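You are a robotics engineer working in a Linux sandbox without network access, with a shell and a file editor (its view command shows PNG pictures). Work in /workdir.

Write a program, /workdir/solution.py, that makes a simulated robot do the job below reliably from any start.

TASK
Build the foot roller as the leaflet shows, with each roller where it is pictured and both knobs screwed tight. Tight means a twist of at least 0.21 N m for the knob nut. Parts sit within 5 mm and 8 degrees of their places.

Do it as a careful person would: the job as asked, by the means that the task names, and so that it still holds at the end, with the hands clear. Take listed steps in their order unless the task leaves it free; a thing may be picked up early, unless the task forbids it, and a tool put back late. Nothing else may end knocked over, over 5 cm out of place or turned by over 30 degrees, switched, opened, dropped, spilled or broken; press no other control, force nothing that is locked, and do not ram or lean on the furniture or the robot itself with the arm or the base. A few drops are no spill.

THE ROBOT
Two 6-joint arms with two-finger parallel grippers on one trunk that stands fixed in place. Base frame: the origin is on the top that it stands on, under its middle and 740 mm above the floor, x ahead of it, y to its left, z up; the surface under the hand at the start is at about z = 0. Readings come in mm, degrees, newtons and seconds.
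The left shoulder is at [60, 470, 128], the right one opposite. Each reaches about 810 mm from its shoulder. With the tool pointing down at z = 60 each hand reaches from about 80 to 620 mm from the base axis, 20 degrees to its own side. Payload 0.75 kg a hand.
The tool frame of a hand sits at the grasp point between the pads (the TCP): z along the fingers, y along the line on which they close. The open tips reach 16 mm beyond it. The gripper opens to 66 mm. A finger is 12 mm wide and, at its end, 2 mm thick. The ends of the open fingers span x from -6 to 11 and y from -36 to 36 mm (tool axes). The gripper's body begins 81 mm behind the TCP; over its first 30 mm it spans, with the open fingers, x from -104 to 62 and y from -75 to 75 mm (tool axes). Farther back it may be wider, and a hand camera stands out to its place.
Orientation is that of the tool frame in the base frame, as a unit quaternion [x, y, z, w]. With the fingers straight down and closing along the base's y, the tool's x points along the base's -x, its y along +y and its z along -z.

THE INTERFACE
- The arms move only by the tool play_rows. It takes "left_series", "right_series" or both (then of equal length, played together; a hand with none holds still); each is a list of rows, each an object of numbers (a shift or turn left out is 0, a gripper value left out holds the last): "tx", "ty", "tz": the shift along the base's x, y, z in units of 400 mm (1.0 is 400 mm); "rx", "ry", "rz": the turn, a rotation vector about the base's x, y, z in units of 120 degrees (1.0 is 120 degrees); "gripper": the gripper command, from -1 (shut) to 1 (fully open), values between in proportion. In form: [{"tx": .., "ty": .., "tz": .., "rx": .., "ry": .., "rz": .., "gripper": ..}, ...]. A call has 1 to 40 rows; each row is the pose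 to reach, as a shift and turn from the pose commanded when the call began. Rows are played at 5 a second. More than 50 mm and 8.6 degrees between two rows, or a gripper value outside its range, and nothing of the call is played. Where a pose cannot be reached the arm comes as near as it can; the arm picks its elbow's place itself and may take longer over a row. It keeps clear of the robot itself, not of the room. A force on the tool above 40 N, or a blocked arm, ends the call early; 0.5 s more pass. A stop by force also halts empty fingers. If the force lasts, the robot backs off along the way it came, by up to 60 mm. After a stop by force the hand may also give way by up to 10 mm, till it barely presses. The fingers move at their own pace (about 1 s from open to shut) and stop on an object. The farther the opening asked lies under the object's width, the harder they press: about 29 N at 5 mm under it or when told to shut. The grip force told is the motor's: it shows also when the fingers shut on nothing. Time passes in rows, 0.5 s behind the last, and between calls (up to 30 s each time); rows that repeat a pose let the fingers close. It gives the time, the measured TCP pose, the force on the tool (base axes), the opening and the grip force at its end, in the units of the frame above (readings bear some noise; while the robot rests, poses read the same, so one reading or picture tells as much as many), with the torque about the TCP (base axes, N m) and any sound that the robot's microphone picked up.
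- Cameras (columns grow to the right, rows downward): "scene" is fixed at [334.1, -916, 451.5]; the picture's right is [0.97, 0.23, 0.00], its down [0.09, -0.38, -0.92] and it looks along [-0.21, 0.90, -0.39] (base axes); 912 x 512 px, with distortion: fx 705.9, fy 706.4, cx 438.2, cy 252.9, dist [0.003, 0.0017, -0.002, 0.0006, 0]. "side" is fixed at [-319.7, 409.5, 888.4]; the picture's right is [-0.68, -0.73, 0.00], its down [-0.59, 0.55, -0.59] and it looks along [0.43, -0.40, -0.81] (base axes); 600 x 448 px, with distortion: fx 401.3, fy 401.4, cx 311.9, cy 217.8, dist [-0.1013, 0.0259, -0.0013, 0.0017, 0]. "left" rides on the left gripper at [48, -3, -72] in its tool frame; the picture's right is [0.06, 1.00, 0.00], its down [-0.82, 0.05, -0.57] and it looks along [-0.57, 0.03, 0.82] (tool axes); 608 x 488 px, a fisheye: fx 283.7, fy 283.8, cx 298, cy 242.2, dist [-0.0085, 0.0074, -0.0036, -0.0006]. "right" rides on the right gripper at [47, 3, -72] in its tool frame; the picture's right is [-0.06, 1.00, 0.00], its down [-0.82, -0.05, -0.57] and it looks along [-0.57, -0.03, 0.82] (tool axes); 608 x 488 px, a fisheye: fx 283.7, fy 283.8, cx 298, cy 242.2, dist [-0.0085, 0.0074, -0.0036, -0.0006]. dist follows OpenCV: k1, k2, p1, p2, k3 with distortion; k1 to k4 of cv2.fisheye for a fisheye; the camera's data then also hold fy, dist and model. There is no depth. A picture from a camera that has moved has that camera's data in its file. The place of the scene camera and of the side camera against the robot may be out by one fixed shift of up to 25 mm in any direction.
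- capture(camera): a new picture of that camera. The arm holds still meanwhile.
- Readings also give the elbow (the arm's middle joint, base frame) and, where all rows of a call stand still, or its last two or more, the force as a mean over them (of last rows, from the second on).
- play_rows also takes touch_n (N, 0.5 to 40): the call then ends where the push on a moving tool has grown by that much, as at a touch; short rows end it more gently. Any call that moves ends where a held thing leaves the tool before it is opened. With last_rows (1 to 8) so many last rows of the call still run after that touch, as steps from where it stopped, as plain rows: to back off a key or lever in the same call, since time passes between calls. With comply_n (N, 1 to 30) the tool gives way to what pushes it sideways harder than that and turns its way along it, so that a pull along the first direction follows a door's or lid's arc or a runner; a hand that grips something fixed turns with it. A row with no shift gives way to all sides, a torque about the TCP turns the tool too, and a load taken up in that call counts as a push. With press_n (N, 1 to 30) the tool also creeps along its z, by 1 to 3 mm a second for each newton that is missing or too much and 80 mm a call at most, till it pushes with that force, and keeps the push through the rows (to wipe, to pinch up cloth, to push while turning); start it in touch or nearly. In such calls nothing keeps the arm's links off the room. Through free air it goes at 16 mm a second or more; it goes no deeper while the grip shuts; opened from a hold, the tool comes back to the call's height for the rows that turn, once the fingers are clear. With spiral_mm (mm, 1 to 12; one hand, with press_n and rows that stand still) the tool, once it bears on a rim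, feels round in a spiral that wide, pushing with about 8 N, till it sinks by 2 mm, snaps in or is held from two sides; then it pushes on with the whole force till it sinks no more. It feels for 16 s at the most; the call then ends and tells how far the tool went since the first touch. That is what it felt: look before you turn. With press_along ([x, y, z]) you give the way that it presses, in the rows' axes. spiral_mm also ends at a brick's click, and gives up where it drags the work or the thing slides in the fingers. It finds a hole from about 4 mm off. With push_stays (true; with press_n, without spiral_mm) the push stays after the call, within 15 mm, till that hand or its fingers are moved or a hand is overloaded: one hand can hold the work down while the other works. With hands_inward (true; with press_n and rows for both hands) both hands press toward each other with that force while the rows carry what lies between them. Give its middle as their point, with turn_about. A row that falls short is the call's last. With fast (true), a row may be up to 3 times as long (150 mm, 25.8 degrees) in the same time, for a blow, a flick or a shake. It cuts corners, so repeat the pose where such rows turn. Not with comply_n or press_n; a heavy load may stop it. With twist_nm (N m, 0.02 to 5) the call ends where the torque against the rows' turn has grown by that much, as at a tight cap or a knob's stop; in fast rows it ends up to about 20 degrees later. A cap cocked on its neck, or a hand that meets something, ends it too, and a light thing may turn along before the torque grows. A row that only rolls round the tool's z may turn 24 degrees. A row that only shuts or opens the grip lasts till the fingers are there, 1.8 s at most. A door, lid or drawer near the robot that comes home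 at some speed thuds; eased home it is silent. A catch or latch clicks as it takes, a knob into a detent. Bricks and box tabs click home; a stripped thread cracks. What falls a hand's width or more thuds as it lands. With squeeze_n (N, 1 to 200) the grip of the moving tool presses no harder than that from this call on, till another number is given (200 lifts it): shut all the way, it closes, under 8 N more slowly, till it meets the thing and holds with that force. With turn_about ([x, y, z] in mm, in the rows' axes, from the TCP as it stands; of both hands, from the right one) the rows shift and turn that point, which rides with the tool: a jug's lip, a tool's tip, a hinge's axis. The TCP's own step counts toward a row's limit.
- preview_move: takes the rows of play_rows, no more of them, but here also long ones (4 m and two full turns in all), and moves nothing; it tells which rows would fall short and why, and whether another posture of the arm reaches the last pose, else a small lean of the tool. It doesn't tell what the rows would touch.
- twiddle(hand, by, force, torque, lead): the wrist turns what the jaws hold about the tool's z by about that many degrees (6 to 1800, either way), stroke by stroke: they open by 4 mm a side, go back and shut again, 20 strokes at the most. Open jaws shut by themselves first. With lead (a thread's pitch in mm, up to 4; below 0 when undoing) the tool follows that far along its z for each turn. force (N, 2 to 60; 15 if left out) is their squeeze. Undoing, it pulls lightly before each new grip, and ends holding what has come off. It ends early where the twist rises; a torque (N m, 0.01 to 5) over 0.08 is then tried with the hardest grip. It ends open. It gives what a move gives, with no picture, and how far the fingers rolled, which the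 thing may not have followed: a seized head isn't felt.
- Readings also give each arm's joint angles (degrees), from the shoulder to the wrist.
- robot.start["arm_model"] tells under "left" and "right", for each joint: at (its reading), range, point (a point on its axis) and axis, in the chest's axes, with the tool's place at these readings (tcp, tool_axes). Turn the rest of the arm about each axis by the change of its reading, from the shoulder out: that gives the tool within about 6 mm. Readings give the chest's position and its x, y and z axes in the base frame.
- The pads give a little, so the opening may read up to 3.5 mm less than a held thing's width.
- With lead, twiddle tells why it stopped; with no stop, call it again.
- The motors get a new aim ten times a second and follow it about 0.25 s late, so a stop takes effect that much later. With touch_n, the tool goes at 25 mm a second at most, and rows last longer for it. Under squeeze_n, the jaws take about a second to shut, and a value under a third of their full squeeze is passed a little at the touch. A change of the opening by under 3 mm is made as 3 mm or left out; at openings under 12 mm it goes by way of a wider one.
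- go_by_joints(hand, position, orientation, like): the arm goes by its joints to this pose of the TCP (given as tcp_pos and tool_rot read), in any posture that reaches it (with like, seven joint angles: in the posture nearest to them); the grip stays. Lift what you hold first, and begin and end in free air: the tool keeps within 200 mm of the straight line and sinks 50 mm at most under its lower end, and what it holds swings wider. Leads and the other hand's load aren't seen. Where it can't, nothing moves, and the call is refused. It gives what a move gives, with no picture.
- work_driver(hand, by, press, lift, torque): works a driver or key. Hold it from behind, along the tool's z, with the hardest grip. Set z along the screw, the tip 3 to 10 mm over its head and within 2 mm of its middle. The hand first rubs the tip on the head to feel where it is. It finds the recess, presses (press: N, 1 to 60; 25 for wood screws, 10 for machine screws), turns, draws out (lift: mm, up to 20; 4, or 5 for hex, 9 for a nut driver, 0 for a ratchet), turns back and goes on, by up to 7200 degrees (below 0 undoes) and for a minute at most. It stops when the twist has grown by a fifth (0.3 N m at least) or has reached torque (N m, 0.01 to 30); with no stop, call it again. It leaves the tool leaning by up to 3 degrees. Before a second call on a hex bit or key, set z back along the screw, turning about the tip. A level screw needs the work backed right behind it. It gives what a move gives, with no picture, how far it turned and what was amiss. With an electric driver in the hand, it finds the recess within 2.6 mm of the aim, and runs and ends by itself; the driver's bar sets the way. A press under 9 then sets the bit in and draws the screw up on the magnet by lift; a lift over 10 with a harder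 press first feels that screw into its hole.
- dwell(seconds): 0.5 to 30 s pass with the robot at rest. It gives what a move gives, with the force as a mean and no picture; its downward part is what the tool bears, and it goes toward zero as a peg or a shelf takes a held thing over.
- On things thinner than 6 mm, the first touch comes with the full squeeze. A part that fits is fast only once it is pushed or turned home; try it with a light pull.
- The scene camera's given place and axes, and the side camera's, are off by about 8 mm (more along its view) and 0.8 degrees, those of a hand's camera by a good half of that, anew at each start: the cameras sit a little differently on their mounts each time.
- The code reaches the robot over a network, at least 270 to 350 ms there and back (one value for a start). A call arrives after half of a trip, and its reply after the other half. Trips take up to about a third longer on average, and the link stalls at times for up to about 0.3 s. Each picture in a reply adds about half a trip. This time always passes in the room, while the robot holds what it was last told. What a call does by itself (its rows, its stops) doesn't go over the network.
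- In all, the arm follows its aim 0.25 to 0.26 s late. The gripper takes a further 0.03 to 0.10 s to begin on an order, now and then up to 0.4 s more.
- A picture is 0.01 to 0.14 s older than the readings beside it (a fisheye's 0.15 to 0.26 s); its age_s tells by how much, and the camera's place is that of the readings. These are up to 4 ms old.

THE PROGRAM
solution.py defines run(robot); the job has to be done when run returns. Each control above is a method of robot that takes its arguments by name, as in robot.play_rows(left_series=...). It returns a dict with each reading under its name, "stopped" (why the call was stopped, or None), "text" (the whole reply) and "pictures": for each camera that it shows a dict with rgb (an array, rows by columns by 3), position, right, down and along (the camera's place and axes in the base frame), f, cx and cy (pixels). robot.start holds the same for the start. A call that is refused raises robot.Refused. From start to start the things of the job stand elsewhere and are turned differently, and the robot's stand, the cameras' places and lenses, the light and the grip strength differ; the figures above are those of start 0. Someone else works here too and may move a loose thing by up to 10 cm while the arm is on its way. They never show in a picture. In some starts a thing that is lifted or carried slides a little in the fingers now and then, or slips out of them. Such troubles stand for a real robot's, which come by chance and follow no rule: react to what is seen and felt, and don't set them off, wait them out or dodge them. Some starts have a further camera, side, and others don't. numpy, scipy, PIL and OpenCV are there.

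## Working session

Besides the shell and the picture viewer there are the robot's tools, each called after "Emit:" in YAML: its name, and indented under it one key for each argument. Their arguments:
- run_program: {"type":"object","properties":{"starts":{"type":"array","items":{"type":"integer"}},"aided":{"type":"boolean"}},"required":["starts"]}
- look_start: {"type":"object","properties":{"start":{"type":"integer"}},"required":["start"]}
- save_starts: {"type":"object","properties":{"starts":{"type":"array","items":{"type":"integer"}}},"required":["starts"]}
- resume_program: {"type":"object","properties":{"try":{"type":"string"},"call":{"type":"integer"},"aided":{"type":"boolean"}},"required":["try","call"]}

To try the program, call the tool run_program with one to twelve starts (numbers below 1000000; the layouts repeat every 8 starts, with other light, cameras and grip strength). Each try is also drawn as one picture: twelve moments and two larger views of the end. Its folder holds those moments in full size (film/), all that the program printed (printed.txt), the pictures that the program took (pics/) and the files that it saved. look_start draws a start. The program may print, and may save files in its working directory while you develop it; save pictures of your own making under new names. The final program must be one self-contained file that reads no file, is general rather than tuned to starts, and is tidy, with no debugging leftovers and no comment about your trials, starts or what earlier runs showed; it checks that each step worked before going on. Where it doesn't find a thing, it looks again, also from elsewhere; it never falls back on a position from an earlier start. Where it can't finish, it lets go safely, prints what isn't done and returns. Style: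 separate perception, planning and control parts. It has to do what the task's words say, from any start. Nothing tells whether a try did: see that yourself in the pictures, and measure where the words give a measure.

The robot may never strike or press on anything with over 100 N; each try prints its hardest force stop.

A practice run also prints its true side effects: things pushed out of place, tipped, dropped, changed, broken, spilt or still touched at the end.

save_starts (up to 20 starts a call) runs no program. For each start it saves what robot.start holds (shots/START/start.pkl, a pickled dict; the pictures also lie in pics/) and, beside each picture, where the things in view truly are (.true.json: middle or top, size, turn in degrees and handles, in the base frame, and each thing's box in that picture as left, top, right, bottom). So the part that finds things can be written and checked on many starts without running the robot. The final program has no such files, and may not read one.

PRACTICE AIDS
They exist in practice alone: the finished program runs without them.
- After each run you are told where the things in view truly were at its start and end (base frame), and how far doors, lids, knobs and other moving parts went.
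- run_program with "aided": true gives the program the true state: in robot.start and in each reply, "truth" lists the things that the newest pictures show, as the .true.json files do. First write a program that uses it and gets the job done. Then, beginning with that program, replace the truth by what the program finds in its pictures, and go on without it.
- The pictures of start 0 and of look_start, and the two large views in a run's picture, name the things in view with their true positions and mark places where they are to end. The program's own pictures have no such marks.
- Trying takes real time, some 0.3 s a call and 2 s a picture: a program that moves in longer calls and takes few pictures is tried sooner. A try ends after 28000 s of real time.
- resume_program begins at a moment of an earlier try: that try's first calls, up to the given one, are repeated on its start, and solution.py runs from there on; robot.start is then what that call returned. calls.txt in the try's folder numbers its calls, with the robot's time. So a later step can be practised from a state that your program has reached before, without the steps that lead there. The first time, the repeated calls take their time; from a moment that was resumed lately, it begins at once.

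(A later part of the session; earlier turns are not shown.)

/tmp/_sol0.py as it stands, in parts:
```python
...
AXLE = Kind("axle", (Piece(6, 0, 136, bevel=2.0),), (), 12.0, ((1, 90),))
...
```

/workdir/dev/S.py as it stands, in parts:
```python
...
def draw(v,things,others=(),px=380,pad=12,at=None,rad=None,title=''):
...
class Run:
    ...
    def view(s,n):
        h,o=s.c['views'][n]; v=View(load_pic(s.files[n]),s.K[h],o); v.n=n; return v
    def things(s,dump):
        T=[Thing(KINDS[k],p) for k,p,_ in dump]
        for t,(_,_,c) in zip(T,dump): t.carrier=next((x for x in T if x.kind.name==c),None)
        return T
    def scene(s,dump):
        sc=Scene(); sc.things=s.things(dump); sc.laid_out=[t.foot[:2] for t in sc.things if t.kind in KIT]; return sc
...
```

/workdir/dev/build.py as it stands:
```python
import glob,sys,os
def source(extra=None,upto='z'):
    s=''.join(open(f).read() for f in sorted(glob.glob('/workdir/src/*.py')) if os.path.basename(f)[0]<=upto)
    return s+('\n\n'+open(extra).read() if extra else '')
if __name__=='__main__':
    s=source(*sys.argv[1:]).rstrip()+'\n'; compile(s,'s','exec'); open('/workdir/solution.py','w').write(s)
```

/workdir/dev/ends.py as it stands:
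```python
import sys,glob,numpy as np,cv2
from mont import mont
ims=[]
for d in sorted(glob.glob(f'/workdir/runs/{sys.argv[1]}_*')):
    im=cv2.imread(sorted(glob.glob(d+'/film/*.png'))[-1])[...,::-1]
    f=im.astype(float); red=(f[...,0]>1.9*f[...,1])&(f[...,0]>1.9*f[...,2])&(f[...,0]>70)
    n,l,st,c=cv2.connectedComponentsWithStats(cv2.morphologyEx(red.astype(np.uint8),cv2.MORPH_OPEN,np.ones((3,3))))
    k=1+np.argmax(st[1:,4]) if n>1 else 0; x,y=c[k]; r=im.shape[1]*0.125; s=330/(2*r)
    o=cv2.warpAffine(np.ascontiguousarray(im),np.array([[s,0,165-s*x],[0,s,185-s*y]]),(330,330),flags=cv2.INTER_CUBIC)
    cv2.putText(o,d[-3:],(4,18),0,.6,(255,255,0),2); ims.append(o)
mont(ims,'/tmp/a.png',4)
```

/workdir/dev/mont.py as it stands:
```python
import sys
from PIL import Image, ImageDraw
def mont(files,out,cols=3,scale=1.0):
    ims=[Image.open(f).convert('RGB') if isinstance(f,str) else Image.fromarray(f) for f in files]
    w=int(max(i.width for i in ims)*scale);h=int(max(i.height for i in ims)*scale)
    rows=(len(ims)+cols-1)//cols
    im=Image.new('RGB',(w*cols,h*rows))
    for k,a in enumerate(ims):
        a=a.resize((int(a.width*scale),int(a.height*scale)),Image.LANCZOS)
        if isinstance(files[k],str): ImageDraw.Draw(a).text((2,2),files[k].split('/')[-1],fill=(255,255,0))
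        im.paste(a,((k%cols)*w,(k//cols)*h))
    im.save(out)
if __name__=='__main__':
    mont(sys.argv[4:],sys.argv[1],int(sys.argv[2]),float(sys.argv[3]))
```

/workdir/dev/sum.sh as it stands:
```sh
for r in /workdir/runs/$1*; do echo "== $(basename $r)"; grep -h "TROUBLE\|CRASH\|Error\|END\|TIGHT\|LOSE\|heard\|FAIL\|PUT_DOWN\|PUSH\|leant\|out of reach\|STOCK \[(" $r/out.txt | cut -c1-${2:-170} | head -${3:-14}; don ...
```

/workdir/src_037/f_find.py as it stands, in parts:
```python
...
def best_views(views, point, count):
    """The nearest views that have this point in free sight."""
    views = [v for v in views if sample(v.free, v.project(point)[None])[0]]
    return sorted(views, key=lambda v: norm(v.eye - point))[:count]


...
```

```bash
cd /workdir/dev; sh sum.sh 039 150 16; python3 ends.py 039
```

```text
== 039_start304
#637 1364s  TIGHT 0.47
#807 1736s  TIGHT 0.52
#818 1762s END 16 cpu 106
== 039_start305
#68 181s  PUT_DOWN
#113 276s  PUT_DOWN
#495 1056s TROUBLE the top cheek has been moved
#682 1464s  TIGHT 0.46
#844 1800s  TIGHT 0.47
#855 1826s END 16 cpu 116
== 039_start306
#69 185s  PUT_DOWN
#648 1376s  TIGHT 0.47
#815 1732s  TIGHT 0.49
#826 1756s END 16 cpu 104
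== 039_start308
#69 179s  PUT_DOWN
#166 365s TROUBLE the ribbed roller slipped out of the fingers
#183 403s   STOCK [('ribbed roller', array([280.9,  76.9,   0.7,   0.0,   0.0]), 'err[-4.1  1.9  0.2] ttilt 0 tyaw -70')] missing []
#648 1385s  TIGHT 0.47
#804 1712s  TIGHT 0.44
#815 1737s END 16 cpu 105
== 039_start309
#499 1073s    track knob nut FAIL 0.46/38 [283.3 -59.7   1.1  54.9   0.0] d [ 0.1  0.9 -0.0] err[1.3 3.3 0.6] ttilt 0 tyaw 129
#499 1073s TROUBLE the knob nut is not where it was
#604 1389s   STOCK [('knob nut', array([277.7, -49.7,   9.3, -41.3,  64.1]), 'err[1.2 3.5 1.7] ttilt 0 tyaw 129')] missing []
#708 1584s  TIGHT 0.49
#722 1618s    track knob nut FAIL 0.40/34 [277.7 -49.7   9.3 -41.3  64.1] d [-1.9  0.5 -0.6] err[1.2 3.5 1.7] ttilt 0 tyaw 129
#722 1618s TROUBLE the knob nut is not where it was
#752 1707s   STOCK [('knob nut', array([283.3, -59.8,   0.9,  -5.9,   0.0]), 'err[1.3 3.2 0.4] ttilt 0 tyaw 129')] missing []
#896 1998s  TIGHT 0.46
#907 2022s END 16 cpu 148
== 039_start310
#606 1310s  TIGHT 0.45
#753 1607s  TIGHT 0.48
#764 1635s END 16 cpu 99
== 039_start311
#322 683s  PUT_DOWN
#496 1054s    track knob nut FAIL 0.04/28 [  75.0 -174.6    0.0   75.2    0.0] d [-0.0 -0.1  0.0] err[  48.0 -267.6   -0.5] ttilt 0 tyaw -84
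#496 1054s   STOCK [('knob nut', array([ 131.3, -246.0,    0.1,   12.7,    0.0]), 'err[ 104.3 -339.0   -0.4] ttilt 0 tyaw -84')] missing []
#496 1054s   LOSE knob nut [  75.0 -174.6    0.0   75.2    0.0]
#668 1397s  TIGHT 0.46
#832 1733s  TIGHT 0.47
#843 1758s END 16 cpu 105
== 039_start312
#611 1316s  TIGHT 0.44
#646 1388s  PUT_DOWN
#653 1403s TROUBLE the right knob nut has shifted in the fingers
#812 1730s  TIGHT 0.47
#823 1754s END 16 cpu 110
== 039_start313
#67 180s  PUT_DOWN
#118 284s     play_rows heard: thud|stopped in row 10 (left hand): the held thing left the tool; the commanded pose is now the measured one
#118 284s TROUBLE the axle slipped out of the fingers
#133 325s    track_seated axle FAIL 0.30/259 [229.2 250.4   2.9  82.8   0.0] d [-0.2 -0.2  0.1] err[ -1.8 -43.6  -2.1] ttilt 0 tyaw -96
#133 325s    track_seated axle FAIL 0.18/104 [240.6 341.6   2.9  82.8   0.0] d [ 0.0  0.1 -0.0] err[ 9.6 47.6 -2.1] ttilt 0 tyaw -96
#148 363s    track_seated axle FAIL 0.25/249 [229.2 250.4   2.9  82.8   0.0] d [-0.2 -0.0 -0.1] err[ -1.8 -43.6  -2.1] ttilt 0 tyaw -96
#148 363s    track_seated axle FAIL 0.22/165 [240.6 341.6   2.9  82.8   0.0] d [ 0.2  0.2 -0.0] err[ 9.6 47.6 -2.1] ttilt 0 tyaw -96
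#148 363s   STOCK [('axle', array([345.6, 101.5,   6.1,  98.1,  90.0]), 'err[ 70.9 128.8 -17.9] ttilt 106 tyaw -174')] missing []
#175 414s TROUBLE no axle can be fetched
#188 450s    track_seated axle FAIL 0.23/173 [229.1 250.6   3.1  83.6   0.0] d [ 0.1  0.2 -0.0] err[-35.9 210.6  47.1] ttilt 106 tyaw -174
#188 450s    track_seated axle FAIL 0.21/119 [234.2 296.3   3.1  83.6   0.0] d [ 0.0 -0.2  0.0] err[-30.8 256.3  47.1] ttilt 106 tyaw -174
#188 450s    track_seated axle FAIL 0.21/35 [239.3 342.0   3.1  83.6   0.0] d [-0.1 -0.0  0.0] err[-25.7 302.0  47.1] ttilt 106 tyaw -174
#188 450s   STOCK [('axle', array([354.8,  39.5,   5.9,  98.4,  90.0]), 'err[ 79.9  66.7 -18.1] ttilt 106 tyaw -174')] missing []
#203 485s     play_rows heard: thud
#204 485s  PUT_DOWN
#212 503s TROUBLE no axle can be fetched
== 039_start314
#62 164s    track knob nut FAIL 0.07/85 [249.1 -96.9   0.5  99.9   0.0] d [-0.4 -0.0  0.0] err[-46.9   8.1   0.0] ttilt 0 tyaw 111
#62 164s TROUBLE the knob nut is not where it was
#76 202s   STOCK [('knob nut', array([ 302.7, -104.4,    0.6,  -20.2,    0.0]), 'err[6.7 0.6 0.1] ttilt 0 tyaw 111')] missing []
#291 606s    track_held long roller FAIL 0.00/0 [164.3 -19.7  46.4 112.0   0.4] d [0.0 0.0 0.0] err[5.1 1.3 0.4] ttilt 0 tyaw 147
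#702 1456s  TIGHT 0.49
#854 1764s  TIGHT 0.48
#865 1788s END 16 cpu 119
== 039_start317
#595 1286s  TIGHT 0.51
#745 1584s  TIGHT 0.45
#756 1610s END 16 cpu 104
== 039_start41203
#562 1197s  TIGHT 0.46
#710 1485s  TIGHT 0.48
#721 1511s END 16 cpu 90
```

```bash
cd /workdir/runs/039_start313; awk -F'[# ]' '$2>=112 && $2<=290' out.txt | cut -c1-190 | grep -v "settle True" | head -80
```

```text
#114 273s    grip 10.8 27.5
#117 280s    track_held axle ok 0.78/101 [240.2 343.5 186.5 -36.6   0.6] d [1.2 0.1 1.3] err[ 2.8  2.2 -0.5] ttilt 0 tyaw -97
#118 284s     play_rows heard: thud|stopped in row 10 (left hand): the held thing left the tool; the commanded pose is now the measured one
#118 284s TROUBLE the axle slipped out of the fingers
#120 286s  SEARCH [247.2 113.3 314.8] False
#133 325s    track_seated axle FAIL 0.30/259 [229.2 250.4   2.9  82.8   0.0] d [-0.2 -0.2  0.1] err[ -1.8 -43.6  -2.1] ttilt 0 tyaw -96
#133 325s    track_seated axle FAIL 0.18/104 [240.6 341.6   2.9  82.8   0.0] d [ 0.0  0.1 -0.0] err[ 9.6 47.6 -2.1] ttilt 0 tyaw -96
#133 325s   STOCK [] missing ['axle']
#148 363s    track_seated axle FAIL 0.25/249 [229.2 250.4   2.9  82.8   0.0] d [-0.2 -0.0 -0.1] err[ -1.8 -43.6  -2.1] ttilt 0 tyaw -96
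#148 363s    track_seated axle FAIL 0.22/165 [240.6 341.6   2.9  82.8   0.0] d [ 0.2  0.2 -0.0] err[ 9.6 47.6 -2.1] ttilt 0 tyaw -96
#148 363s   STOCK [('axle', array([345.6, 101.5,   6.1,  98.1,  90.0]), 'err[ 70.9 128.8 -17.9] ttilt 106 tyaw -174')] missing []
#148 363s  close_on axle left [235.0 296.0 114.9 127.9 165.0] cost 0.1
#151 370s    track rack ok 0.78/178 [234.2 296.0  -2.0  83.6   0.0] d [-0.7 -0.0  0.1] 
#151 370s    track_seated axle ok 0.67/83 [234.2 296.0   2.9 -51.4   0.2] d [ 0.0  0.0 -0.0] err[ 3.4  1.8 -2.1] ttilt 0 tyaw -96
#153 373s    track rack ok 0.80/215 [234.2 296.3  -1.9  83.6   0.0] d [0.0 0.3 0.1] 
#153 373s    track_seated axle ok 0.68/102 [234.2 296.3   3.0 -51.4   0.4] d [-0.0 -0.0  0.0] err[ 3.6  2.0 -2.0] ttilt 0 tyaw -96
#156 380s    grip 10.5 27.5
#159 386s    track_held axle ok 0.74/99 [236.3 295.6 185.2 -50.8   0.6] d [ 0.4 -1.2  1.3] err[ 2.9  2.3 -0.8] ttilt 0 tyaw -96
#161 391s    track_held axle ok 0.78/100 [ 199.8   23.6  181.5 -102.3    0.1] d [0.5 0.1 0.3] err[ 2.8  2.5 -0.5] ttilt 0 tyaw -160
#161 391s    track frame ok 0.83/141 [191.5  19.1   1.1 -87.0   0.0] d [ 0.1 -0.0  0.1] err[2.5 3.1 0.6] ttilt 0 tyaw -87
#163 395s    track_held axle ok 0.79/100 [ 199.2   18.0   67.5 -102.2    0.4] d [ 0.0 -0.1  0.2] err[3.3 2.5 0.5] ttilt 0 tyaw -159
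#163 395s    track frame ok 0.80/188 [191.8  19.1   1.4 -86.9   0.0] d [0.3 0.0 0.3] err[2.8 3.1 0.9] ttilt 0 tyaw -87
#163 395s  line_up 345.0 [0.0 0.0]
#167 401s    track_held axle ok 0.84/101 [ 200.2   20.5   29.2 -102.4    0.4] d [-0.0  0.3 -0.1] err[3.2 2.0 0.2] ttilt 1 tyaw -160
#168 404s    move miss [ 0.2 -0.2  0.8 -0.1  0.2 -0.2] F [0.0 0.4 1.1] foot [200.3  19.1   9.2] 
#169 406s    move miss [-0.1  0.0  0.5 -0.1  0.0 -0.3] F [0.6 0.3 0.4] foot [200.3  19.3   6.9] 
#170 406s    track_held axle ok 0.79/84 [ 200.5   18.7    7.0 -102.1    0.5] d [ 0.2 -0.7  0.2] err[ 3.3  2.3 -0.1] ttilt 0 tyaw -159
#175 414s    track_seated axle ok 0.72/80 [200.5  19.5   6.3 -86.9   0.4] d [ 0.0 -0.1 -0.0] err[2.6 3.0 1.3] ttilt 0 tyaw -159
#175 414s    track frame ok 0.75/331 [191.9  19.3   1.0 -86.9   0.0] d [ 0.1  0.2 -0.3] err[2.9 3.3 0.5] ttilt 0 tyaw -87
#175 414s FILL left axle
#175 414s  MAKE_ROOM [191.9  19.3   1.0 -86.9   0.0]
#175 414s  DRAG none
#175 414s  MADE_ROOM False [ 0.0 -0.0  0.0  0.0  0.0]
#175 414s TROUBLE no axle can be fetched
#176 418s  SEARCH [200.4  18.7 206.7] False
#188 450s    track_seated axle FAIL 0.23/173 [229.1 250.6   3.1  83.6   0.0] d [ 0.1  0.2 -0.0] err[-35.9 210.6  47.1] ttilt 106 tyaw -174
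#188 450s    track_seated axle FAIL 0.21/119 [234.2 296.3   3.1  83.6   0.0] d [ 0.0 -0.2  0.0] err[-30.8 256.3  47.1] ttilt 106 tyaw -174
#188 450s    track_seated axle FAIL 0.21/35 [239.3 342.0   3.1  83.6   0.0] d [-0.1 -0.0  0.0] err[-25.7 302.0  47.1] ttilt 106 tyaw -174
#188 450s   STOCK [('axle', array([354.8,  39.5,   5.9,  98.4,  90.0]), 'err[ 79.9  66.7 -18.1] ttilt 106 tyaw -174')] missing []
#188 450s  close_on ribbed roller left [264.9  84.6  21.1 120.0 168.0] cost 0.0
#192 465s    track ribbed roller ok 0.62/71 [259.4  89.6   0.0 -60.0   0.0] d [-5.5  5.0 -0.0] err[ 3.4  1.6 -0.5] ttilt 0 tyaw -69
#194 468s    track ribbed roller ok 0.58/207 [259.4  90.7   0.6 -60.0   0.0] d [0.1 1.0 0.5] err[3.4 2.7 0.1] ttilt 0 tyaw -69
#201 479s    grip 36.7 27.1
#203 485s     play_rows heard: thud
#204 485s    track_held ribbed roller ok 0.68/192 [259.9  90.9 185.0 -60.2   0.3] d [-0.0  0.5  0.2] err[3.0 3.8 0.5] ttilt 0 tyaw -70
#204 485s  PUT_DOWN
#206 491s    track_held ribbed roller ok 0.71/191 [  74.6  274.5   44.9 -120.3    0.1] d [-0.0 -0.0 -0.1] err[3.6 2.5 0.4] ttilt 1 tyaw -125
#209 498s    move miss [-0.8  0.5  0.5  0.1  0.1 -0.3] F [-1.1  4.1  7.9] foot [ 74.2 275.5  -0.0] 
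#212 503s  MAKE_ROOM [191.9  19.3   1.0 -86.9   0.0]
#212 503s  DRAG none
#212 503s  MADE_ROOM False [ 0.0 -0.0  0.0  0.0  0.0]
#212 503s TROUBLE no axle can be fetched
#214 509s  SEARCH [ 73.4 274.8  46.7] False
#226 541s    track_seated axle FAIL 0.24/193 [229.1 250.6   3.1  83.6   0.0] d [-0.3 -0.3 -0.0] err[ 31.1 233.6  -1.9] ttilt 0 tyaw -159
#226 541s    track_seated axle FAIL 0.21/165 [234.2 296.3   3.1  83.6   0.0] d [-0.0  0.0  0.0] err[ 36.2 279.3  -1.9] ttilt 0 tyaw -159
#226 541s    track_seated axle FAIL 0.19/171 [239.3 342.0   3.1  83.6   0.0] d [-0.1 -0.0  0.0] err[ 41.3 325.0  -1.9] ttilt 0 tyaw -159
#226 541s   STOCK [('axle', array([290.3, -35.3,   2.0,  72.2,  90.0]), 'err[ 5.0  4.4 -4.0] ttilt 90 tyaw -18')] missing []
#226 541s  close_on axle right [307.0  17.0  18.8  72.2 142.0] cost 7.4
#230 557s    track axle ok 0.61/92 [329.8  92.0   1.9  70.4  90.0] d [-2.0 -2.2 -0.2] err[ 4.2  1.9 -4.1] ttilt 90 tyaw -18
#232 561s    track axle ok 0.71/221 [330.3  91.1   3.2  68.8  90.0] d [ 0.5 -0.9  1.3] err[ 3.0  1.5 -2.8] ttilt 90 tyaw -18
#238 570s    grip 10.5 26.7
#241 574s    track_held axle ok 0.72/159 [330.1  88.8  79.1  13.4  90.6] d [ 0.3 -0.9  3.0] err[ 2.9  1.2 -0.6] ttilt 90 tyaw -19
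#241 574s  PUT_DOWN
#244 588s    track_held axle ok 0.77/159 [  77.0 -174.5   44.5  120.3    0.6] d [ 0.2 -0.3  0.3] err[3.4 1.8 0.5] ttilt 1 tyaw 150
#246 594s    move miss [-1.2  0.9  0.5  0.1  0.2  0.1] F [1.2 0.3 2.2] foot [  73.4 -174.1    0.0] 
#249 601s  close_on axle right [  72.5 -174.1  112.0  -89.8  165.0] cost 0.8
#252 607s    track axle FAIL 0.27/91 [  72.5 -174.1    0.0   90.2    0.0] d [-0.7  5.2  0.1] err[ 0.5 82.9 62.0] ttilt 90 tyaw -149
#252 607s    track_seated axle FAIL 0.00/0 [229.1 250.6   3.1  83.6   0.0] d [0.0 0.0 0.0] err[ 31.1 233.6  -1.9] ttilt 0 tyaw -159
#252 607s    track_seated axle FAIL 0.00/0 [234.2 296.3   3.1  83.6   0.0] d [0.0 0.0 0.0] err[ 36.2 279.3  -1.9] ttilt 0 tyaw -159
#252 607s    track_seated axle FAIL 0.00/0 [239.3 342.0   3.1  83.6   0.0] d [0.0 0.0 0.0] err[ 41.3 325.0  -1.9] ttilt 0 tyaw -159
#252 607s   STOCK [] missing ['axle']
#252 607s   LOSE axle [  72.5 -174.1    0.0   90.2    0.0]
#252 607s TROUBLE the axle is not where it was
#253 609s  SEARCH [  70.7 -172.4  199.9] True
```

View /tmp/a.png

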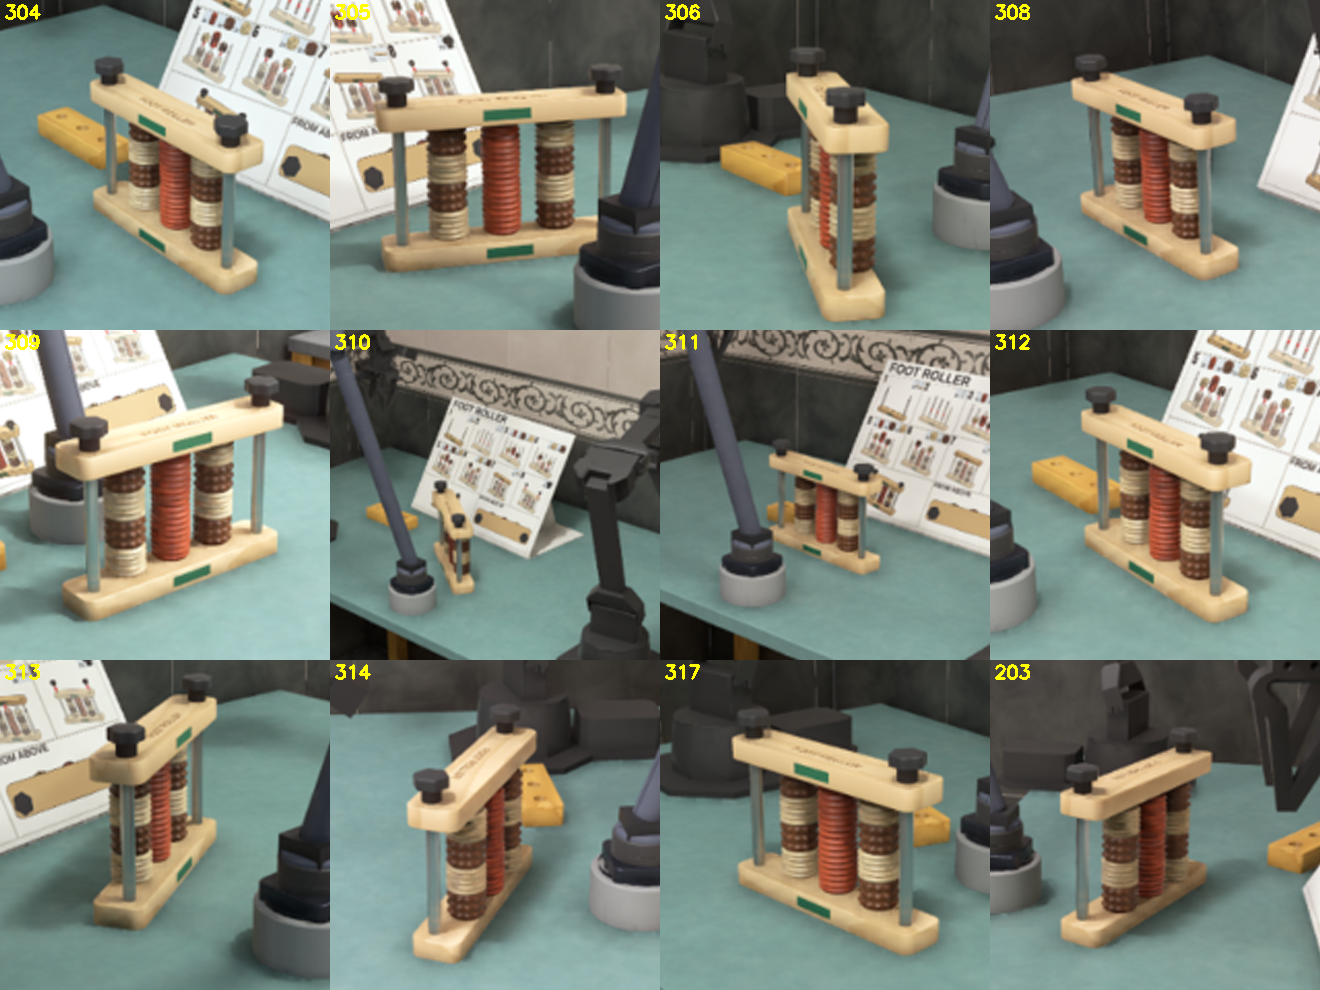

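```bash
cd /workdir/dev; cat ../src/f_find.py; grep -n "def fit_loose" -A45 ../src/e_fit.py; cat > t313.py <<'EOF'
from S import *
R=Run('039_start313'); V=[R.view(n) for n in sorted(R.c['views']) if 121<=n<=148]
f=[f for f in R.fits if f['n']==148][0]; sc=R.scene(f['scene'])
tr=[t for f in R.fits for t in (f['truth'] or []) if 140<=f['n']<=190 and t['name'].endswith('axle') and t['tilt']>45][0]; print(tr)
ph=[t for t in R.things(R.c['states'][149]['things']) if t.kind is AXLE and not t.upright]
ims=[draw(v,ph,sc.things,at=np.array((300,20,20.)),rad=130) for v in best_views(V,np.array((290,10,20.)),8)]
mont(ims,'/tmp/a.png',4)
EOF
python3 t313.py
```

```text
# ======================================================================================
# Perception: finding things on the table
# ======================================================================================

CELL = 3.0
WELL_SEEN = 0.47


def best_views(views, point, count):
    """The nearest views that have this point in free sight."""
    views = [v for v in views if sample(v.free, v.project(point)[None])[0]]
    return sorted(views, key=lambda v: norm(v.eye - point))[:count]


def resting(kind, axis=0, angle=0.0):
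    """Pose of a thing that lies on the table, turned so, with its middle over the origin."""
    if kind is LEAFLET:
        return raised(turn(0, LEAFLET_SLOPE), 6)
    pose = turn(axis, angle) @ shift(0, 0, -kind.height / 2)
    return raised(pose, -Thing(kind, pose).heights.min())


def colour_share(thing, views, others):
    """How much of a thing's main piece has its colour in the pictures; nan if it is out of sight."""
    piece = thing.kind.pieces[0]
    middle = piece.points.mean(0)
    points = apply(thing.pose, middle + (piece.points - middle) * 0.7)
    others = [other for other in others if other is not thing]
    shares = []
    for view in views:
        pixels = view.project(points)
        seen = sample(view.free, pixels) > 0
        if others:
            seen &= ~Solids(others).hide(points, view.eye, -1.0).any(0)
        colours = likeness(sample(view.rgb, pixels))
        shares.extend((1 - colours["table"] if piece.colour == "steel" else colours[piece.colour])[seen])
    return np.mean(shares) if len(shares) > len(points) / 4 else np.nan


def label_lead(board, views):
    """How much greener a board is where its label should be than on its other side."""
    sides = []
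    for side in (-1, 1):
        points = apply(board.pose, [(x, 24 * side, 10) for x in (0, -12, -6, 12, -45, -35, 35, 45)])
        facing = [v for v in views if side * unit(v.eye - points[0]) @ board.pose[:3, 1] > 0.2]
        drops = []
        for view in best_views(facing, points[0], 5):
            red, green, _ = np.log(sample(view.rgb, view.project(points)).T + 8.0)
            drops.append(np.median((red - green)[4:]) - np.median((red - green)[:4]))
        sides.append(np.clip(np.median(drops) / 0.2, 0, 1) if drops else 0.5)
    return sides[0] - sides[1]


class Overhead:
    """The table, or a board on it that serves as a shelf, pieced together from several views."""

    def __init__(self, views, shelf=None):
        self.views, self.levels = views, {}
        self.shelf, self.floor = shelf, shelf.foot[2] + shelf.kind.pieces[0].high if shelf else 0.0
        self.grid = np.stack(np.meshgrid(np.arange(-260, 560, CELL), np.arange(-620, 620, CELL),
                                         indexing="ij"), axis=-1).astype(np.float32)

    def colours(self, z):
        """Likeness maps of the median colour on a level plane near height z."""
        z = min((4, 22, 46), key=lambda level: abs(level - z))
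        if z not in self.levels:
            points = np.dstack([self.grid, np.full(self.grid.shape[:2], self.floor + z)])
            stack = np.full((len(self.views),) + points.shape, 255, np.uint8)
            count = np.zeros(points.shape[:2], int)
            for layer, view in zip(stack, self.views):
                pixels = view.project(points)
                seen = (sample(view.free, pixels) > 0) & (norm(points - view.eye, axis=2) < 1.8 * view.eye[2])
                layer[seen] = sample(view.rgb, pixels)[seen]
                count += seen
            median = np.take_along_axis(np.sort(stack, axis=0), count[None, ..., None] // 2, axis=0)[0]
            self.levels[z] = {name: share * (count > 0) for name, share in likeness(median).items()}
        return self.levels[z]

    def guesses(self, kind, rest, count, taken, around=None):
        """Poses at which a patch of the kind's colour has the shape of its main piece."""
        piece = kind.pieces[0]
        corners = apply(rest, piece.points)
        level = 7.5 if kind is LEAFLET else corners[:, 2].mean()
        share = self.colours(1.7 * level)[piece.colour].astype(np.float32)
        size = int(norm(corners[:, :2], axis=1).max() / CELL) + 5
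        patch = np.dstack([*np.mgrid[-size:size + 1, -size:size + 1] * CELL, np.full((2 * size + 1,) * 2, level)])
        is_round = piece.core == (0, 0) and abs(rest[2, 2]) > 0.9
        yaws = [0.0] if is_round else np.linspace(0, 180, 6 + size // 2, endpoint=False)
        scores = []
        for yaw in yaws:
            solid = Solids([Thing(Kind("", (piece,)), turn(2, yaw) @ rest)])
            distance = solid.distance(patch.reshape(-1, 3)).reshape(patch.shape[:2])
            inside, ring = distance < 1.5, (distance > 5) & (distance < 11)
            scores.append(cv2.filter2D(share, -1, inside / inside.sum() - ring / ring.sum()))
        best = np.max(scores, axis=0)
        peaks = np.argwhere((best == ndimage.maximum_filter(best, 9)) & (best > 0.12))
        poses = []
        for i, j in sorted(peaks, key=lambda peak: -best[tuple(peak)]):
            spot = np.r_[self.grid[i, j], self.floor + level]
            if len(poses) == count:
                break
            if not (around and norm(spot[:2] - around[0][:2]) > around[1]
                    or self.shelf and Solids([self.shelf]).distance(spot[None])[0] > level + 1
                    or taken and Solids(taken).distance(np.array([spot, (*spot[:2], self.floor + 6)])).min() < 4):
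                poses.append(standing(*spot[:2], yaws[np.argmax([s[i, j] for s in scores])], self.floor))
        flips = (0,) if is_round or kind in (*ROUND, RACK) else range(0, 360, 45 if kind is NUT else 180)
        return [pose @ turn(2, flip) @ rest for pose in poses for flip in flips]

    def find(self, kinds, known, fallen=False):
        """Things of these kinds that are not known yet, the best borne out first."""
        found = []
        for kind, wanted in kinds.items():
            for tumble in ((0, 0),) * (kind is not AXLE) + kind.tumbles * fallen:
                for pose in self.guesses(kind, resting(kind, *tumble), wanted + 3, known):
                    thing = Thing(kind, pose)
                    found.append((self.confirm(thing, known), thing))
        chosen = []
        for support, thing in sorted(found, key=lambda pair: -pair[0]):
            if (support > WELL_SEEN and sum(t.kind is thing.kind for t in chosen) < kinds[thing.kind]
                    and not (chosen and Solids(chosen).distance(thing.core[None])[0] < 8)):
                chosen.append(thing)
        return chosen

    def confirm(self, thing, known):
        """Fit a guessed thing to the views that show it best; gives the support."""
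        views = best_views(self.views, thing.core, 7)
        for share in (1.0, 0.4):
            result = fit_loose(thing, views, known, 4 * share, 1.2 * share, 6 * share)
            thing.pose = result.pose
        if result.count < 30 or not colour_share(thing, views, known) > 0.35:
            return 0.0
        return result.support + (0.1 * label_lead(thing, self.views) if thing.kind in (FRAME, CHEEK) else 0)


197:def fit_loose(thing, views, others, across, height, around):
198-    """Fit a thing that rests on a level top and may be off by so much; a nut on its side may have rolled."""
199-    spin = np.degrees(around / norm(thing.kind.pieces[0].points, axis=1).max())
200-    if thing.kind is NUT and abs(thing.axis[2]) < 0.9:
201-        frame = shift(*thing.middle) @ turn(2, heading(thing.axis)) @ turn(1, angle_between(thing.axis, UP) - 90)
202-        return fit(thing, views, (across, across, height, 1.5 * spin, 0, spin), others, frame)
203-    return fit(thing, views, (across, across, height, 0, 0, 0 if thing.kind in ROUND and thing.upright else spin),
204-               others)
205-
206-
207-def fit_board(attempt, pose, reach, lead):
208-    """Fit a board near a pose, or up to so far along if the evidence there leads by so much.
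209-
210-    Its long edges and evenly spaced holes also fit where it has shifted lengthwise.
211-    """
212-    near = attempt(pose)
213-    rival = max((attempt(near.pose @ shift(way, 0, 0)) for way in np.arange(-reach, reach + 1, 13)),
214-                key=lambda result: result.evidence)
215-    if rival.evidence > near.evidence + lead and rival.support > near.support + 0.03:
216-        return attempt(attempt(rival.pose).pose)
217-    return near
218-
219-
220-def fit_cheek(attempt, pose):
221-    """Fit the cheek either way round; from above, only its holes tell its ends apart."""
222-    near = fit_board(attempt, pose, 104, 3)
223-    rival = attempt(near.pose @ turn(2, 180))
224-    return rival if rival.evidence > near.evidence + 3 else near
225-
226-
{'name': 'axle', 'centre': [265.0, 40.0, 24.0], 'size': [12.0, 12.0, 136.0], 'yaw': -174.0, 'tilt': 106, 'foot_top_z': [-2.0, 49.0]}
```

View /tmp/a.png

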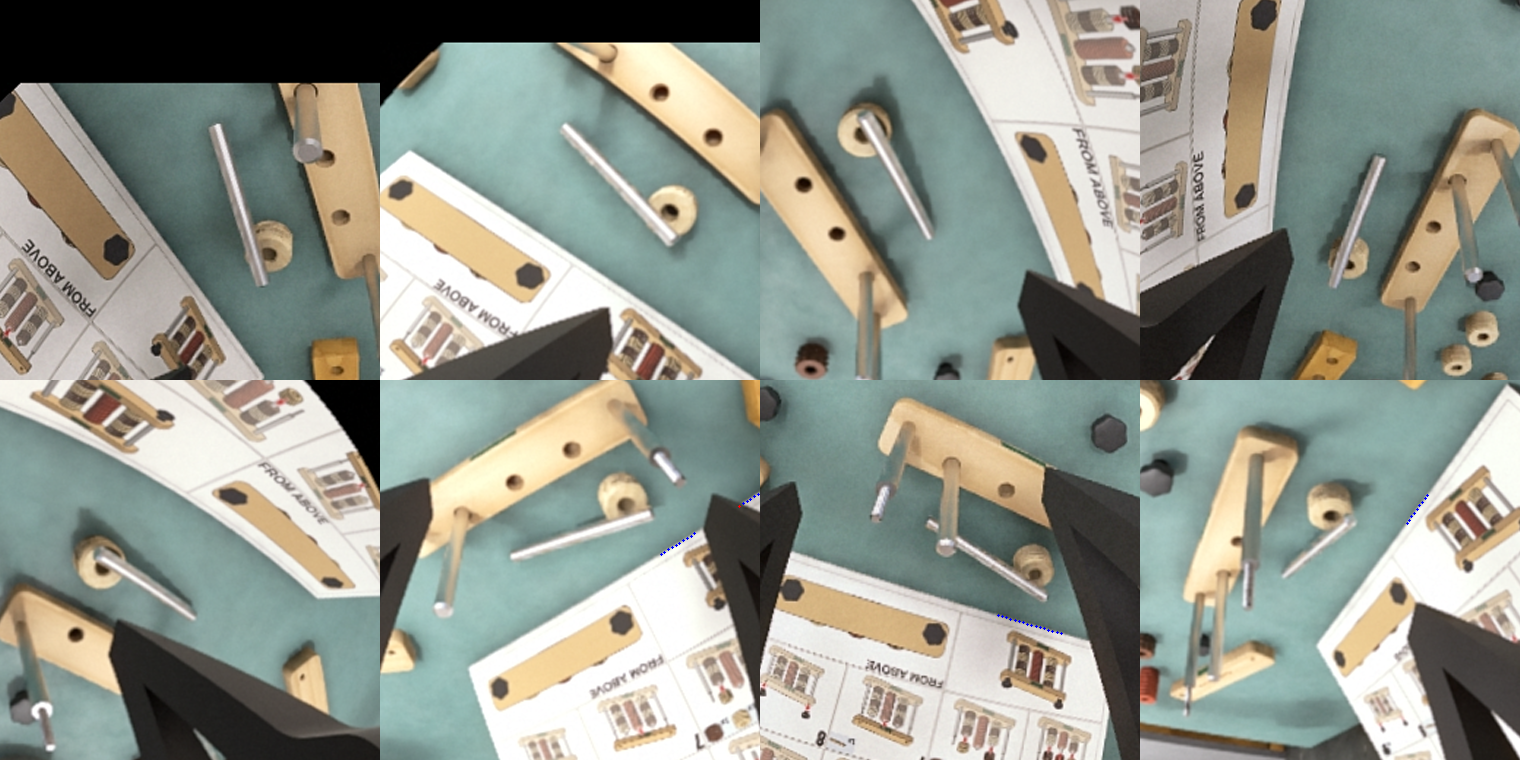

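```bash
cd /workdir/runs; echo "slips by kind:"; cat */printed.txt */out.txt 2>/dev/null | grep -o "the [a-z ]* slipped" | sort | uniq -c; echo; grep -l "axle slipped" */printed.txt */out.txt 2>/dev/null | cut -d/ -f1 | sort -u | tr '\n' ' '; echo; cd ../dev; cat > lean_stats.py <<'EOF'
from S import *
for d in sorted(glob.glob('/workdir/runs/*/cal.pkl')):
    try: c=pickle.load(open(d,'rb'))
    except Exception as e: continue
    seen={}
    for f in c.get('fits',[]):
        for t in f.get('truth') or []:
            z=t.get('foot_top_z')
            if t.get('tilt',0)>12 and z and z[0]<35 and 'leaflet' not in t['name']:
                seen.setdefault((t['name'],int(t['tilt']/4)*4),(f['n'],t['centre'],z))
    if seen: print(d.split('/')[-2],[(k[0][:7],k[1],v[0],v[1][2]) for k,v in seen.items()])
EOF
python3 lean_stats.py | cut -c1-220
```

```text
slips by kind:
      3 the axle slipped
      8 the knobbed roller slipped
     12 the long roller slipped
      5 the ribbed roller slipped
      3 the top cheek slipped

037_start41203 039_start313 
010_start0 [('axle', 84, 330, 30.0), ('ribbed ', 88, 368, 19.0), ('knobbed', 88, 484, 18.0), ('ribbed ', 24, 564, 39.0)]
017_start23 [('knobbed', 88, 222, 19.0)]
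039_start313 [('axle', 104, 133, 24.0), ('axle', 88, 204, 6.0), ('axle', 176, 330, 68.0), ('axle', 180, 357, 73.0)]
```

```bash
cd /workdir; sed -n 1,196p src/e_fit.py; sed -n 1,100p src/c_camera.py | grep -n "def likeness" -A28
```

```text
# ======================================================================================
# Perception: fitting a thing's outline to pictures
# ======================================================================================

# Colours pale from shade to glare.  Each is given, at these levels of log(green), by log(red / green),
# log(green / blue) and how common that level is for it; last comes the scatter of the two ratios.
LEVELS = (4.0, 4.7, 5.05, 5.3, 5.55)
COLOURS = {
    "table": ((-0.17, -0.19, -0.19, -0.19, -0.14), (0.05, 0.04, 0.03, 0.01, 0), (0.1, 0.7, 1, 1, 0.3), 0.047),
    "wood": ((0.24, 0.15, 0.13, 0.1, 0.02), (0.43, 0.29, 0.26, 0.22, 0.1), (0.1, 0.3, 0.6, 1, 2), 0.065),
    "yellow": ((0.33, 0.29, 0.25, 0.19, 0.1), (0.7, 0.65, 0.62, 0.56, 0.4), (0.2, 0.6, 1, 1, 0.3), 0.085),
    "brown": ((0.35, 0.35, 0.26, 0.15, 0.06), (0.25, 0.22, 0.15, 0.08, 0.03), (1, 1, 0.7, 0.2, 0.02), 0.075),
    "red": ((0.72, 0.66, 0.48, 0.31, 0.1), (0.35, 0.3, 0.17, 0.11, 0.05), (1, 1, 0.5, 0.2, 0.01), 0.09),
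    "grey": ((0.02, 0.02, 0.01, 0, 0), (0, -0.01, 0, 0, 0), (1, 1, 0.4, 0.05, 0.01), 0.05),
    "steel": ((0, 0, 0, 0, 0), (0, 0, 0.01, 0.01, 0), (0.02, 0.1, 0.6, 1, 1), 0.055)}


def likeness(rgb):
    """For each pixel, the share that each known colour has in explaining it."""
    red, green, blue = np.moveaxis(np.log(np.asarray(rgb, np.float32) + 8), -1, 0)
    shares = []
    for *curves, scatter in COLOURS.values():
        reddish, yellowish, common = (np.interp(green, LEVELS, curve) for curve in curves)
        miss = (red - green - reddish) ** 2 + (green - blue - yellowish) ** 2
        shares.append(common / np.square(np.square(1 + miss / (6 * scatter ** 2))))
    return dict(zip(COLOURS, shares / np.sum(shares, axis=0)))


def colour_cast(pictures):
    """A camera's excess of log(red), log(green) and log(blue), judged by the table top."""
    pixels = np.concatenate([np.reshape(picture["rgb"][::8, ::8], (-1, 3)) for picture in pictures])
    table = pixels[np.argsort(-likeness(pixels)["table"])[:len(pixels) // 5]]
    red, green, blue = np.log(table + 8.0).T
    reddish, yellowish = (np.interp(green, LEVELS, curve) for curve in COLOURS["table"][:2])
    return np.clip([np.median(red - green - reddish), 0, np.median(blue - green + yellowish)], -0.15, 0.15)


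def sample(image, pixels):
    pixels = np.asarray(pixels, np.float32)
    grid = pixels.reshape(len(pixels), -1, 2)
    return cv2.remap(image, grid, None, cv2.INTER_LINEAR).reshape(pixels.shape[:-1] + image.shape[2:])


def outlines(thing, view):
    """Closed curves along which the picture should show edges: points, piece, colour, roughness."""
    for number, piece in enumerate(thing.kind.pieces):
        corners = silhouette(apply(thing.pose, piece.points), view.eye)
        dense = np.linspace(corners, np.roll(corners, -1, axis=0), 6, axis=1).reshape(-1, 3)
        run = np.r_[0, np.cumsum(norm(np.diff(view.project(dense), axis=0), axis=1))]
        stops = np.linspace(0, run[-1], int(np.clip(run[-1] / 3, 16, 260)), endpoint=False)
        yield np.array([np.interp(stops, run, c) for c in dense.T]).T, number, piece.colour, piece.rough
    eye = apply(inv(thing.pose), view.eye)
    if thing.kind is AXLE and norm(view.eye - thing.top) < 200:
        rod, angles = AXLE.pieces[0], np.radians(heading(eye) + np.linspace(-70, 70, 14))
        arc = np.c_[np.cos(angles), np.sin(angles), np.ones(len(angles))]
        chamfer = np.r_[arc * (rod.radius, rod.radius, rod.high - rod.bevel),
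                        arc[::-1] * (rod.radius - rod.bevel, rod.radius - rod.bevel, rod.high)]
        yield apply(thing.pose, chamfer), 0, rod.colour, rod.rough
    for hole in thing.kind.holes:
        sight = eye - hole.centre
        steep, scale = hole.facing * unit(sight)[2], view.focal[0] / norm(sight)
        radii = {hole.radius} if steep > 0.45 else set()
        if steep > 0.2 and (hole.mouth - hole.radius) * scale > 3.5:
            radii.add(hole.mouth)
        for radius in radii:
            count = int(np.clip(3 * radius * scale, 10, 50))
            angles = np.arange(count) * 2 * np.pi / count
            ring = np.c_[radius * np.cos(angles), radius * np.sin(angles),
                         np.full(count, 0.8 * hole.facing * (radius - hole.mouth))]
            yield apply(thing.pose, ring + hole.centre), 0, "hole", 0.15


class Edges:
    """The edges that one picture shows near a thing's expected outline."""

    def __init__(self, thing, view, others, frame, spread, reach):
        curves = list(outlines(thing, view))
        sizes = [len(curve[0]) for curve in curves]
        points = np.concatenate([curve[0] for curve in curves])
        owners, colours, rough = (np.repeat([c[k] for c in curves], sizes) for k in (1, 2, 3))
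        pixels, normals = view.project(points), []
        for loop in np.split(pixels, np.cumsum(sizes)[:-1]):
            normal = unit(np.roll(loop, -1, axis=0) - np.roll(loop, 1, axis=0))[:, ::-1] * (1, -1)
            normals.append(normal * np.sign(np.sum(normal * (loop - loop.mean(0)))))
        toward = unit(view.eye - points)
        # Between a nut's knob and boss no edge shows, whichever is in front.
        hidden = Solids([thing]).hide(points + toward * (-40 if thing.kind is NUT else 1), view.eye, 0.0)
        hidden[owners, np.arange(len(owners))] = False
        seen = (sample(view.free, pixels) > 0) & ~hidden.any(0)
        if others is not None:
            seen &= ~others.hide(points + 2 * toward, view.eye, 0.6).any(0)
        self.count = seen.sum()
        if not self.count:
            return
        points, self.pixels, self.normals = points[seen], pixels[seen], np.concatenate(normals)[seen]
        local = apply(inv(frame), points)
        self.slopes = np.stack([((view.project(apply(frame @ from_vector(v), local)) - self.pixels)
                                 * self.normals).sum(1) * 100 for v in np.diag(spread) / 100], axis=1)
        self.blur = np.hypot(0.7, rough[seen] * view.focal[0] / norm(points - view.eye, axis=1))
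        width = int(np.clip(reach * norm(self.slopes, axis=1).max(), 0, 40) + 3 * self.blur.max()) + 5
        self._find(view, colours[seen], np.arange(-width, width + 1))

    def _find(self, view, colours, steps):
        """Along each normal, keep the likeliest edges: where they lie and what they are worth."""
        grid = self.pixels[:, None] + self.normals[:, None] * steps[:, None]
        along = self.normals[:, None, ::-1] * (1, -1)
        strips = np.mean([sample(view.rgb, grid + along * k) for k in range(-2, 3)], axis=0)
        change = ndimage.gaussian_filter1d(strips, 0.7, axis=1, order=1)
        change = norm(change @ [[0.33, 1.2, 0.0], [0.34, -1.2, 1.0], [0.33, 0.0, -1.0]], axis=-1)
        worth = change / (change + 0.018 * (ndimage.uniform_filter1d(strips.mean(-1), 5, axis=1) + 40))
        for colour, share in likeness(strips).items():
            mine = colours == colour
            if colour != "steel" and mine.any():
                inside, outside = np.roll(share[mine], 2, axis=1), np.roll(share[mine], -3, axis=1)
                worth[mine] *= (0.3 + 0.7 * inside) * (1 - 0.5 * outside)
        before, after = np.roll(change, 1, axis=1), np.roll(change, -1, axis=1)
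        worth *= (change > before) & (change >= after) & (sample(view.free, grid) > 0)
        worth[:, :2] = worth[:, -3:] = 0
        places = steps + np.clip((after - before) / (4 * change - 2 * before - 2 * after + 1e-6), -1, 1)
        best = np.argsort(-worth, axis=1)[:, :10]
        self.places, self.worth = (np.take_along_axis(a, best, axis=1) for a in (places, worth))


@dataclass
class Fit:
    """A fitted pose; support is the share of the outline that the pictures bear out."""

    pose: np.ndarray
    support: float = 0.0
    count: int = 0

    @property
    def evidence(self):
        return self.count * (self.support - 0.35)


def search(slopes, places, worth, blur):
    """The change of pose, in units of its spread, that lays most outline points on edges."""
    chance = np.random.default_rng(0)
    few = chance.permutation(len(slopes))[:350]
    slopes, places, worth, blur = slopes[few], places[few], worth[few], blur[few]
    steps, rows = np.arange(-100, 101, dtype=np.float32) / 2, np.arange(len(few))[:, None]

    def table(widening):
        gaps = (steps - places[..., None].astype(np.float32)) / np.hypot(blur, widening)[:, None, None]
        return (worth[..., None] / (1 + gaps ** 2 / 2)).max(1)

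    def scores(trials, values):
        columns = np.clip(2 * slopes @ trials.T + 100.5, 0, 200).astype(int)
        return values[rows, columns].sum(0) - 0.4 * (trials ** 2).sum(1)

    active = norm(slopes, axis=0) > 0
    leaders = np.zeros((1, 6))
    for scatter in (1.2, 0.45, 0.2):
        values = table(0.12 * scatter * norm(slopes, axis=1))
        trials = np.r_[leaders, leaders[chance.integers(len(leaders), size=700)]
                       + scatter * active * chance.normal(size=(700, 6))]
        leaders = trials[np.argsort(-scores(trials, values))[:12]]
    best, values = leaders[0], table(0.5)
    strengths, ways = np.linalg.eigh(slopes.T @ slopes)
    for way in list(ways.T[strengths > 1e-6][::-1]) * 2:
        trials = best + np.linspace(-1, 1, 61)[:, None] ** 3 * 2.5 * way
        best = trials[scores(trials, values).argmax()]
    return best


def fit(thing, views, spread, others=(), frame=None):
    """Lay a thing's outline on the pictures' edges.

    The spread tells how far it may be shifted along and turned about the axes of the frame, which
    by default are the base's, at the thing's middle.  The others may hide parts of it.
    """
    frame = shift(*thing.middle) if frame is None else frame
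    others = [other for other in others if other is not thing]
    others = Solids(others) if others else None
    spread, change, pose = np.asarray(spread, float), np.zeros(6), thing.pose
    for reach in (2.5, 0.3, 0.0):
        found = [Edges(replace(thing, pose=pose), view, others, frame @ shift(*(change * spread)[:3]),
                       spread, reach) for view in views]
        found = [edges for edges in found if edges.count]
        if sum(edges.count for edges in found) < 12:
            return Fit(thing.pose)
        slopes, places, worth, blur = (np.concatenate([getattr(edges, name) for edges in found])
                                       for name in ("slopes", "places", "worth", "blur"))
        step = search(slopes, places, worth, blur) if reach > 1 else np.zeros(6)
        for widening in (1.6, 1.3, 1.0, 1.0):
            gaps = places - (slopes @ step)[:, None]
            near = worth * np.exp(-0.25 * (gaps / (widening * blur[:, None])) ** 2)
            weight = near * worth / (near.sum(1, keepdims=True) + 0.15) / (1.5 * blur[:, None]) ** 2
            step += np.linalg.solve(slopes.T * weight.sum(1) @ slopes + np.eye(6),
                                    slopes.T @ (weight * gaps).sum(1) - change - step)
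        change += step
        pose = frame @ from_vector(change * spread) @ inv(frame) @ thing.pose
    return Fit(pose, near.max(1).mean(), len(near))
```

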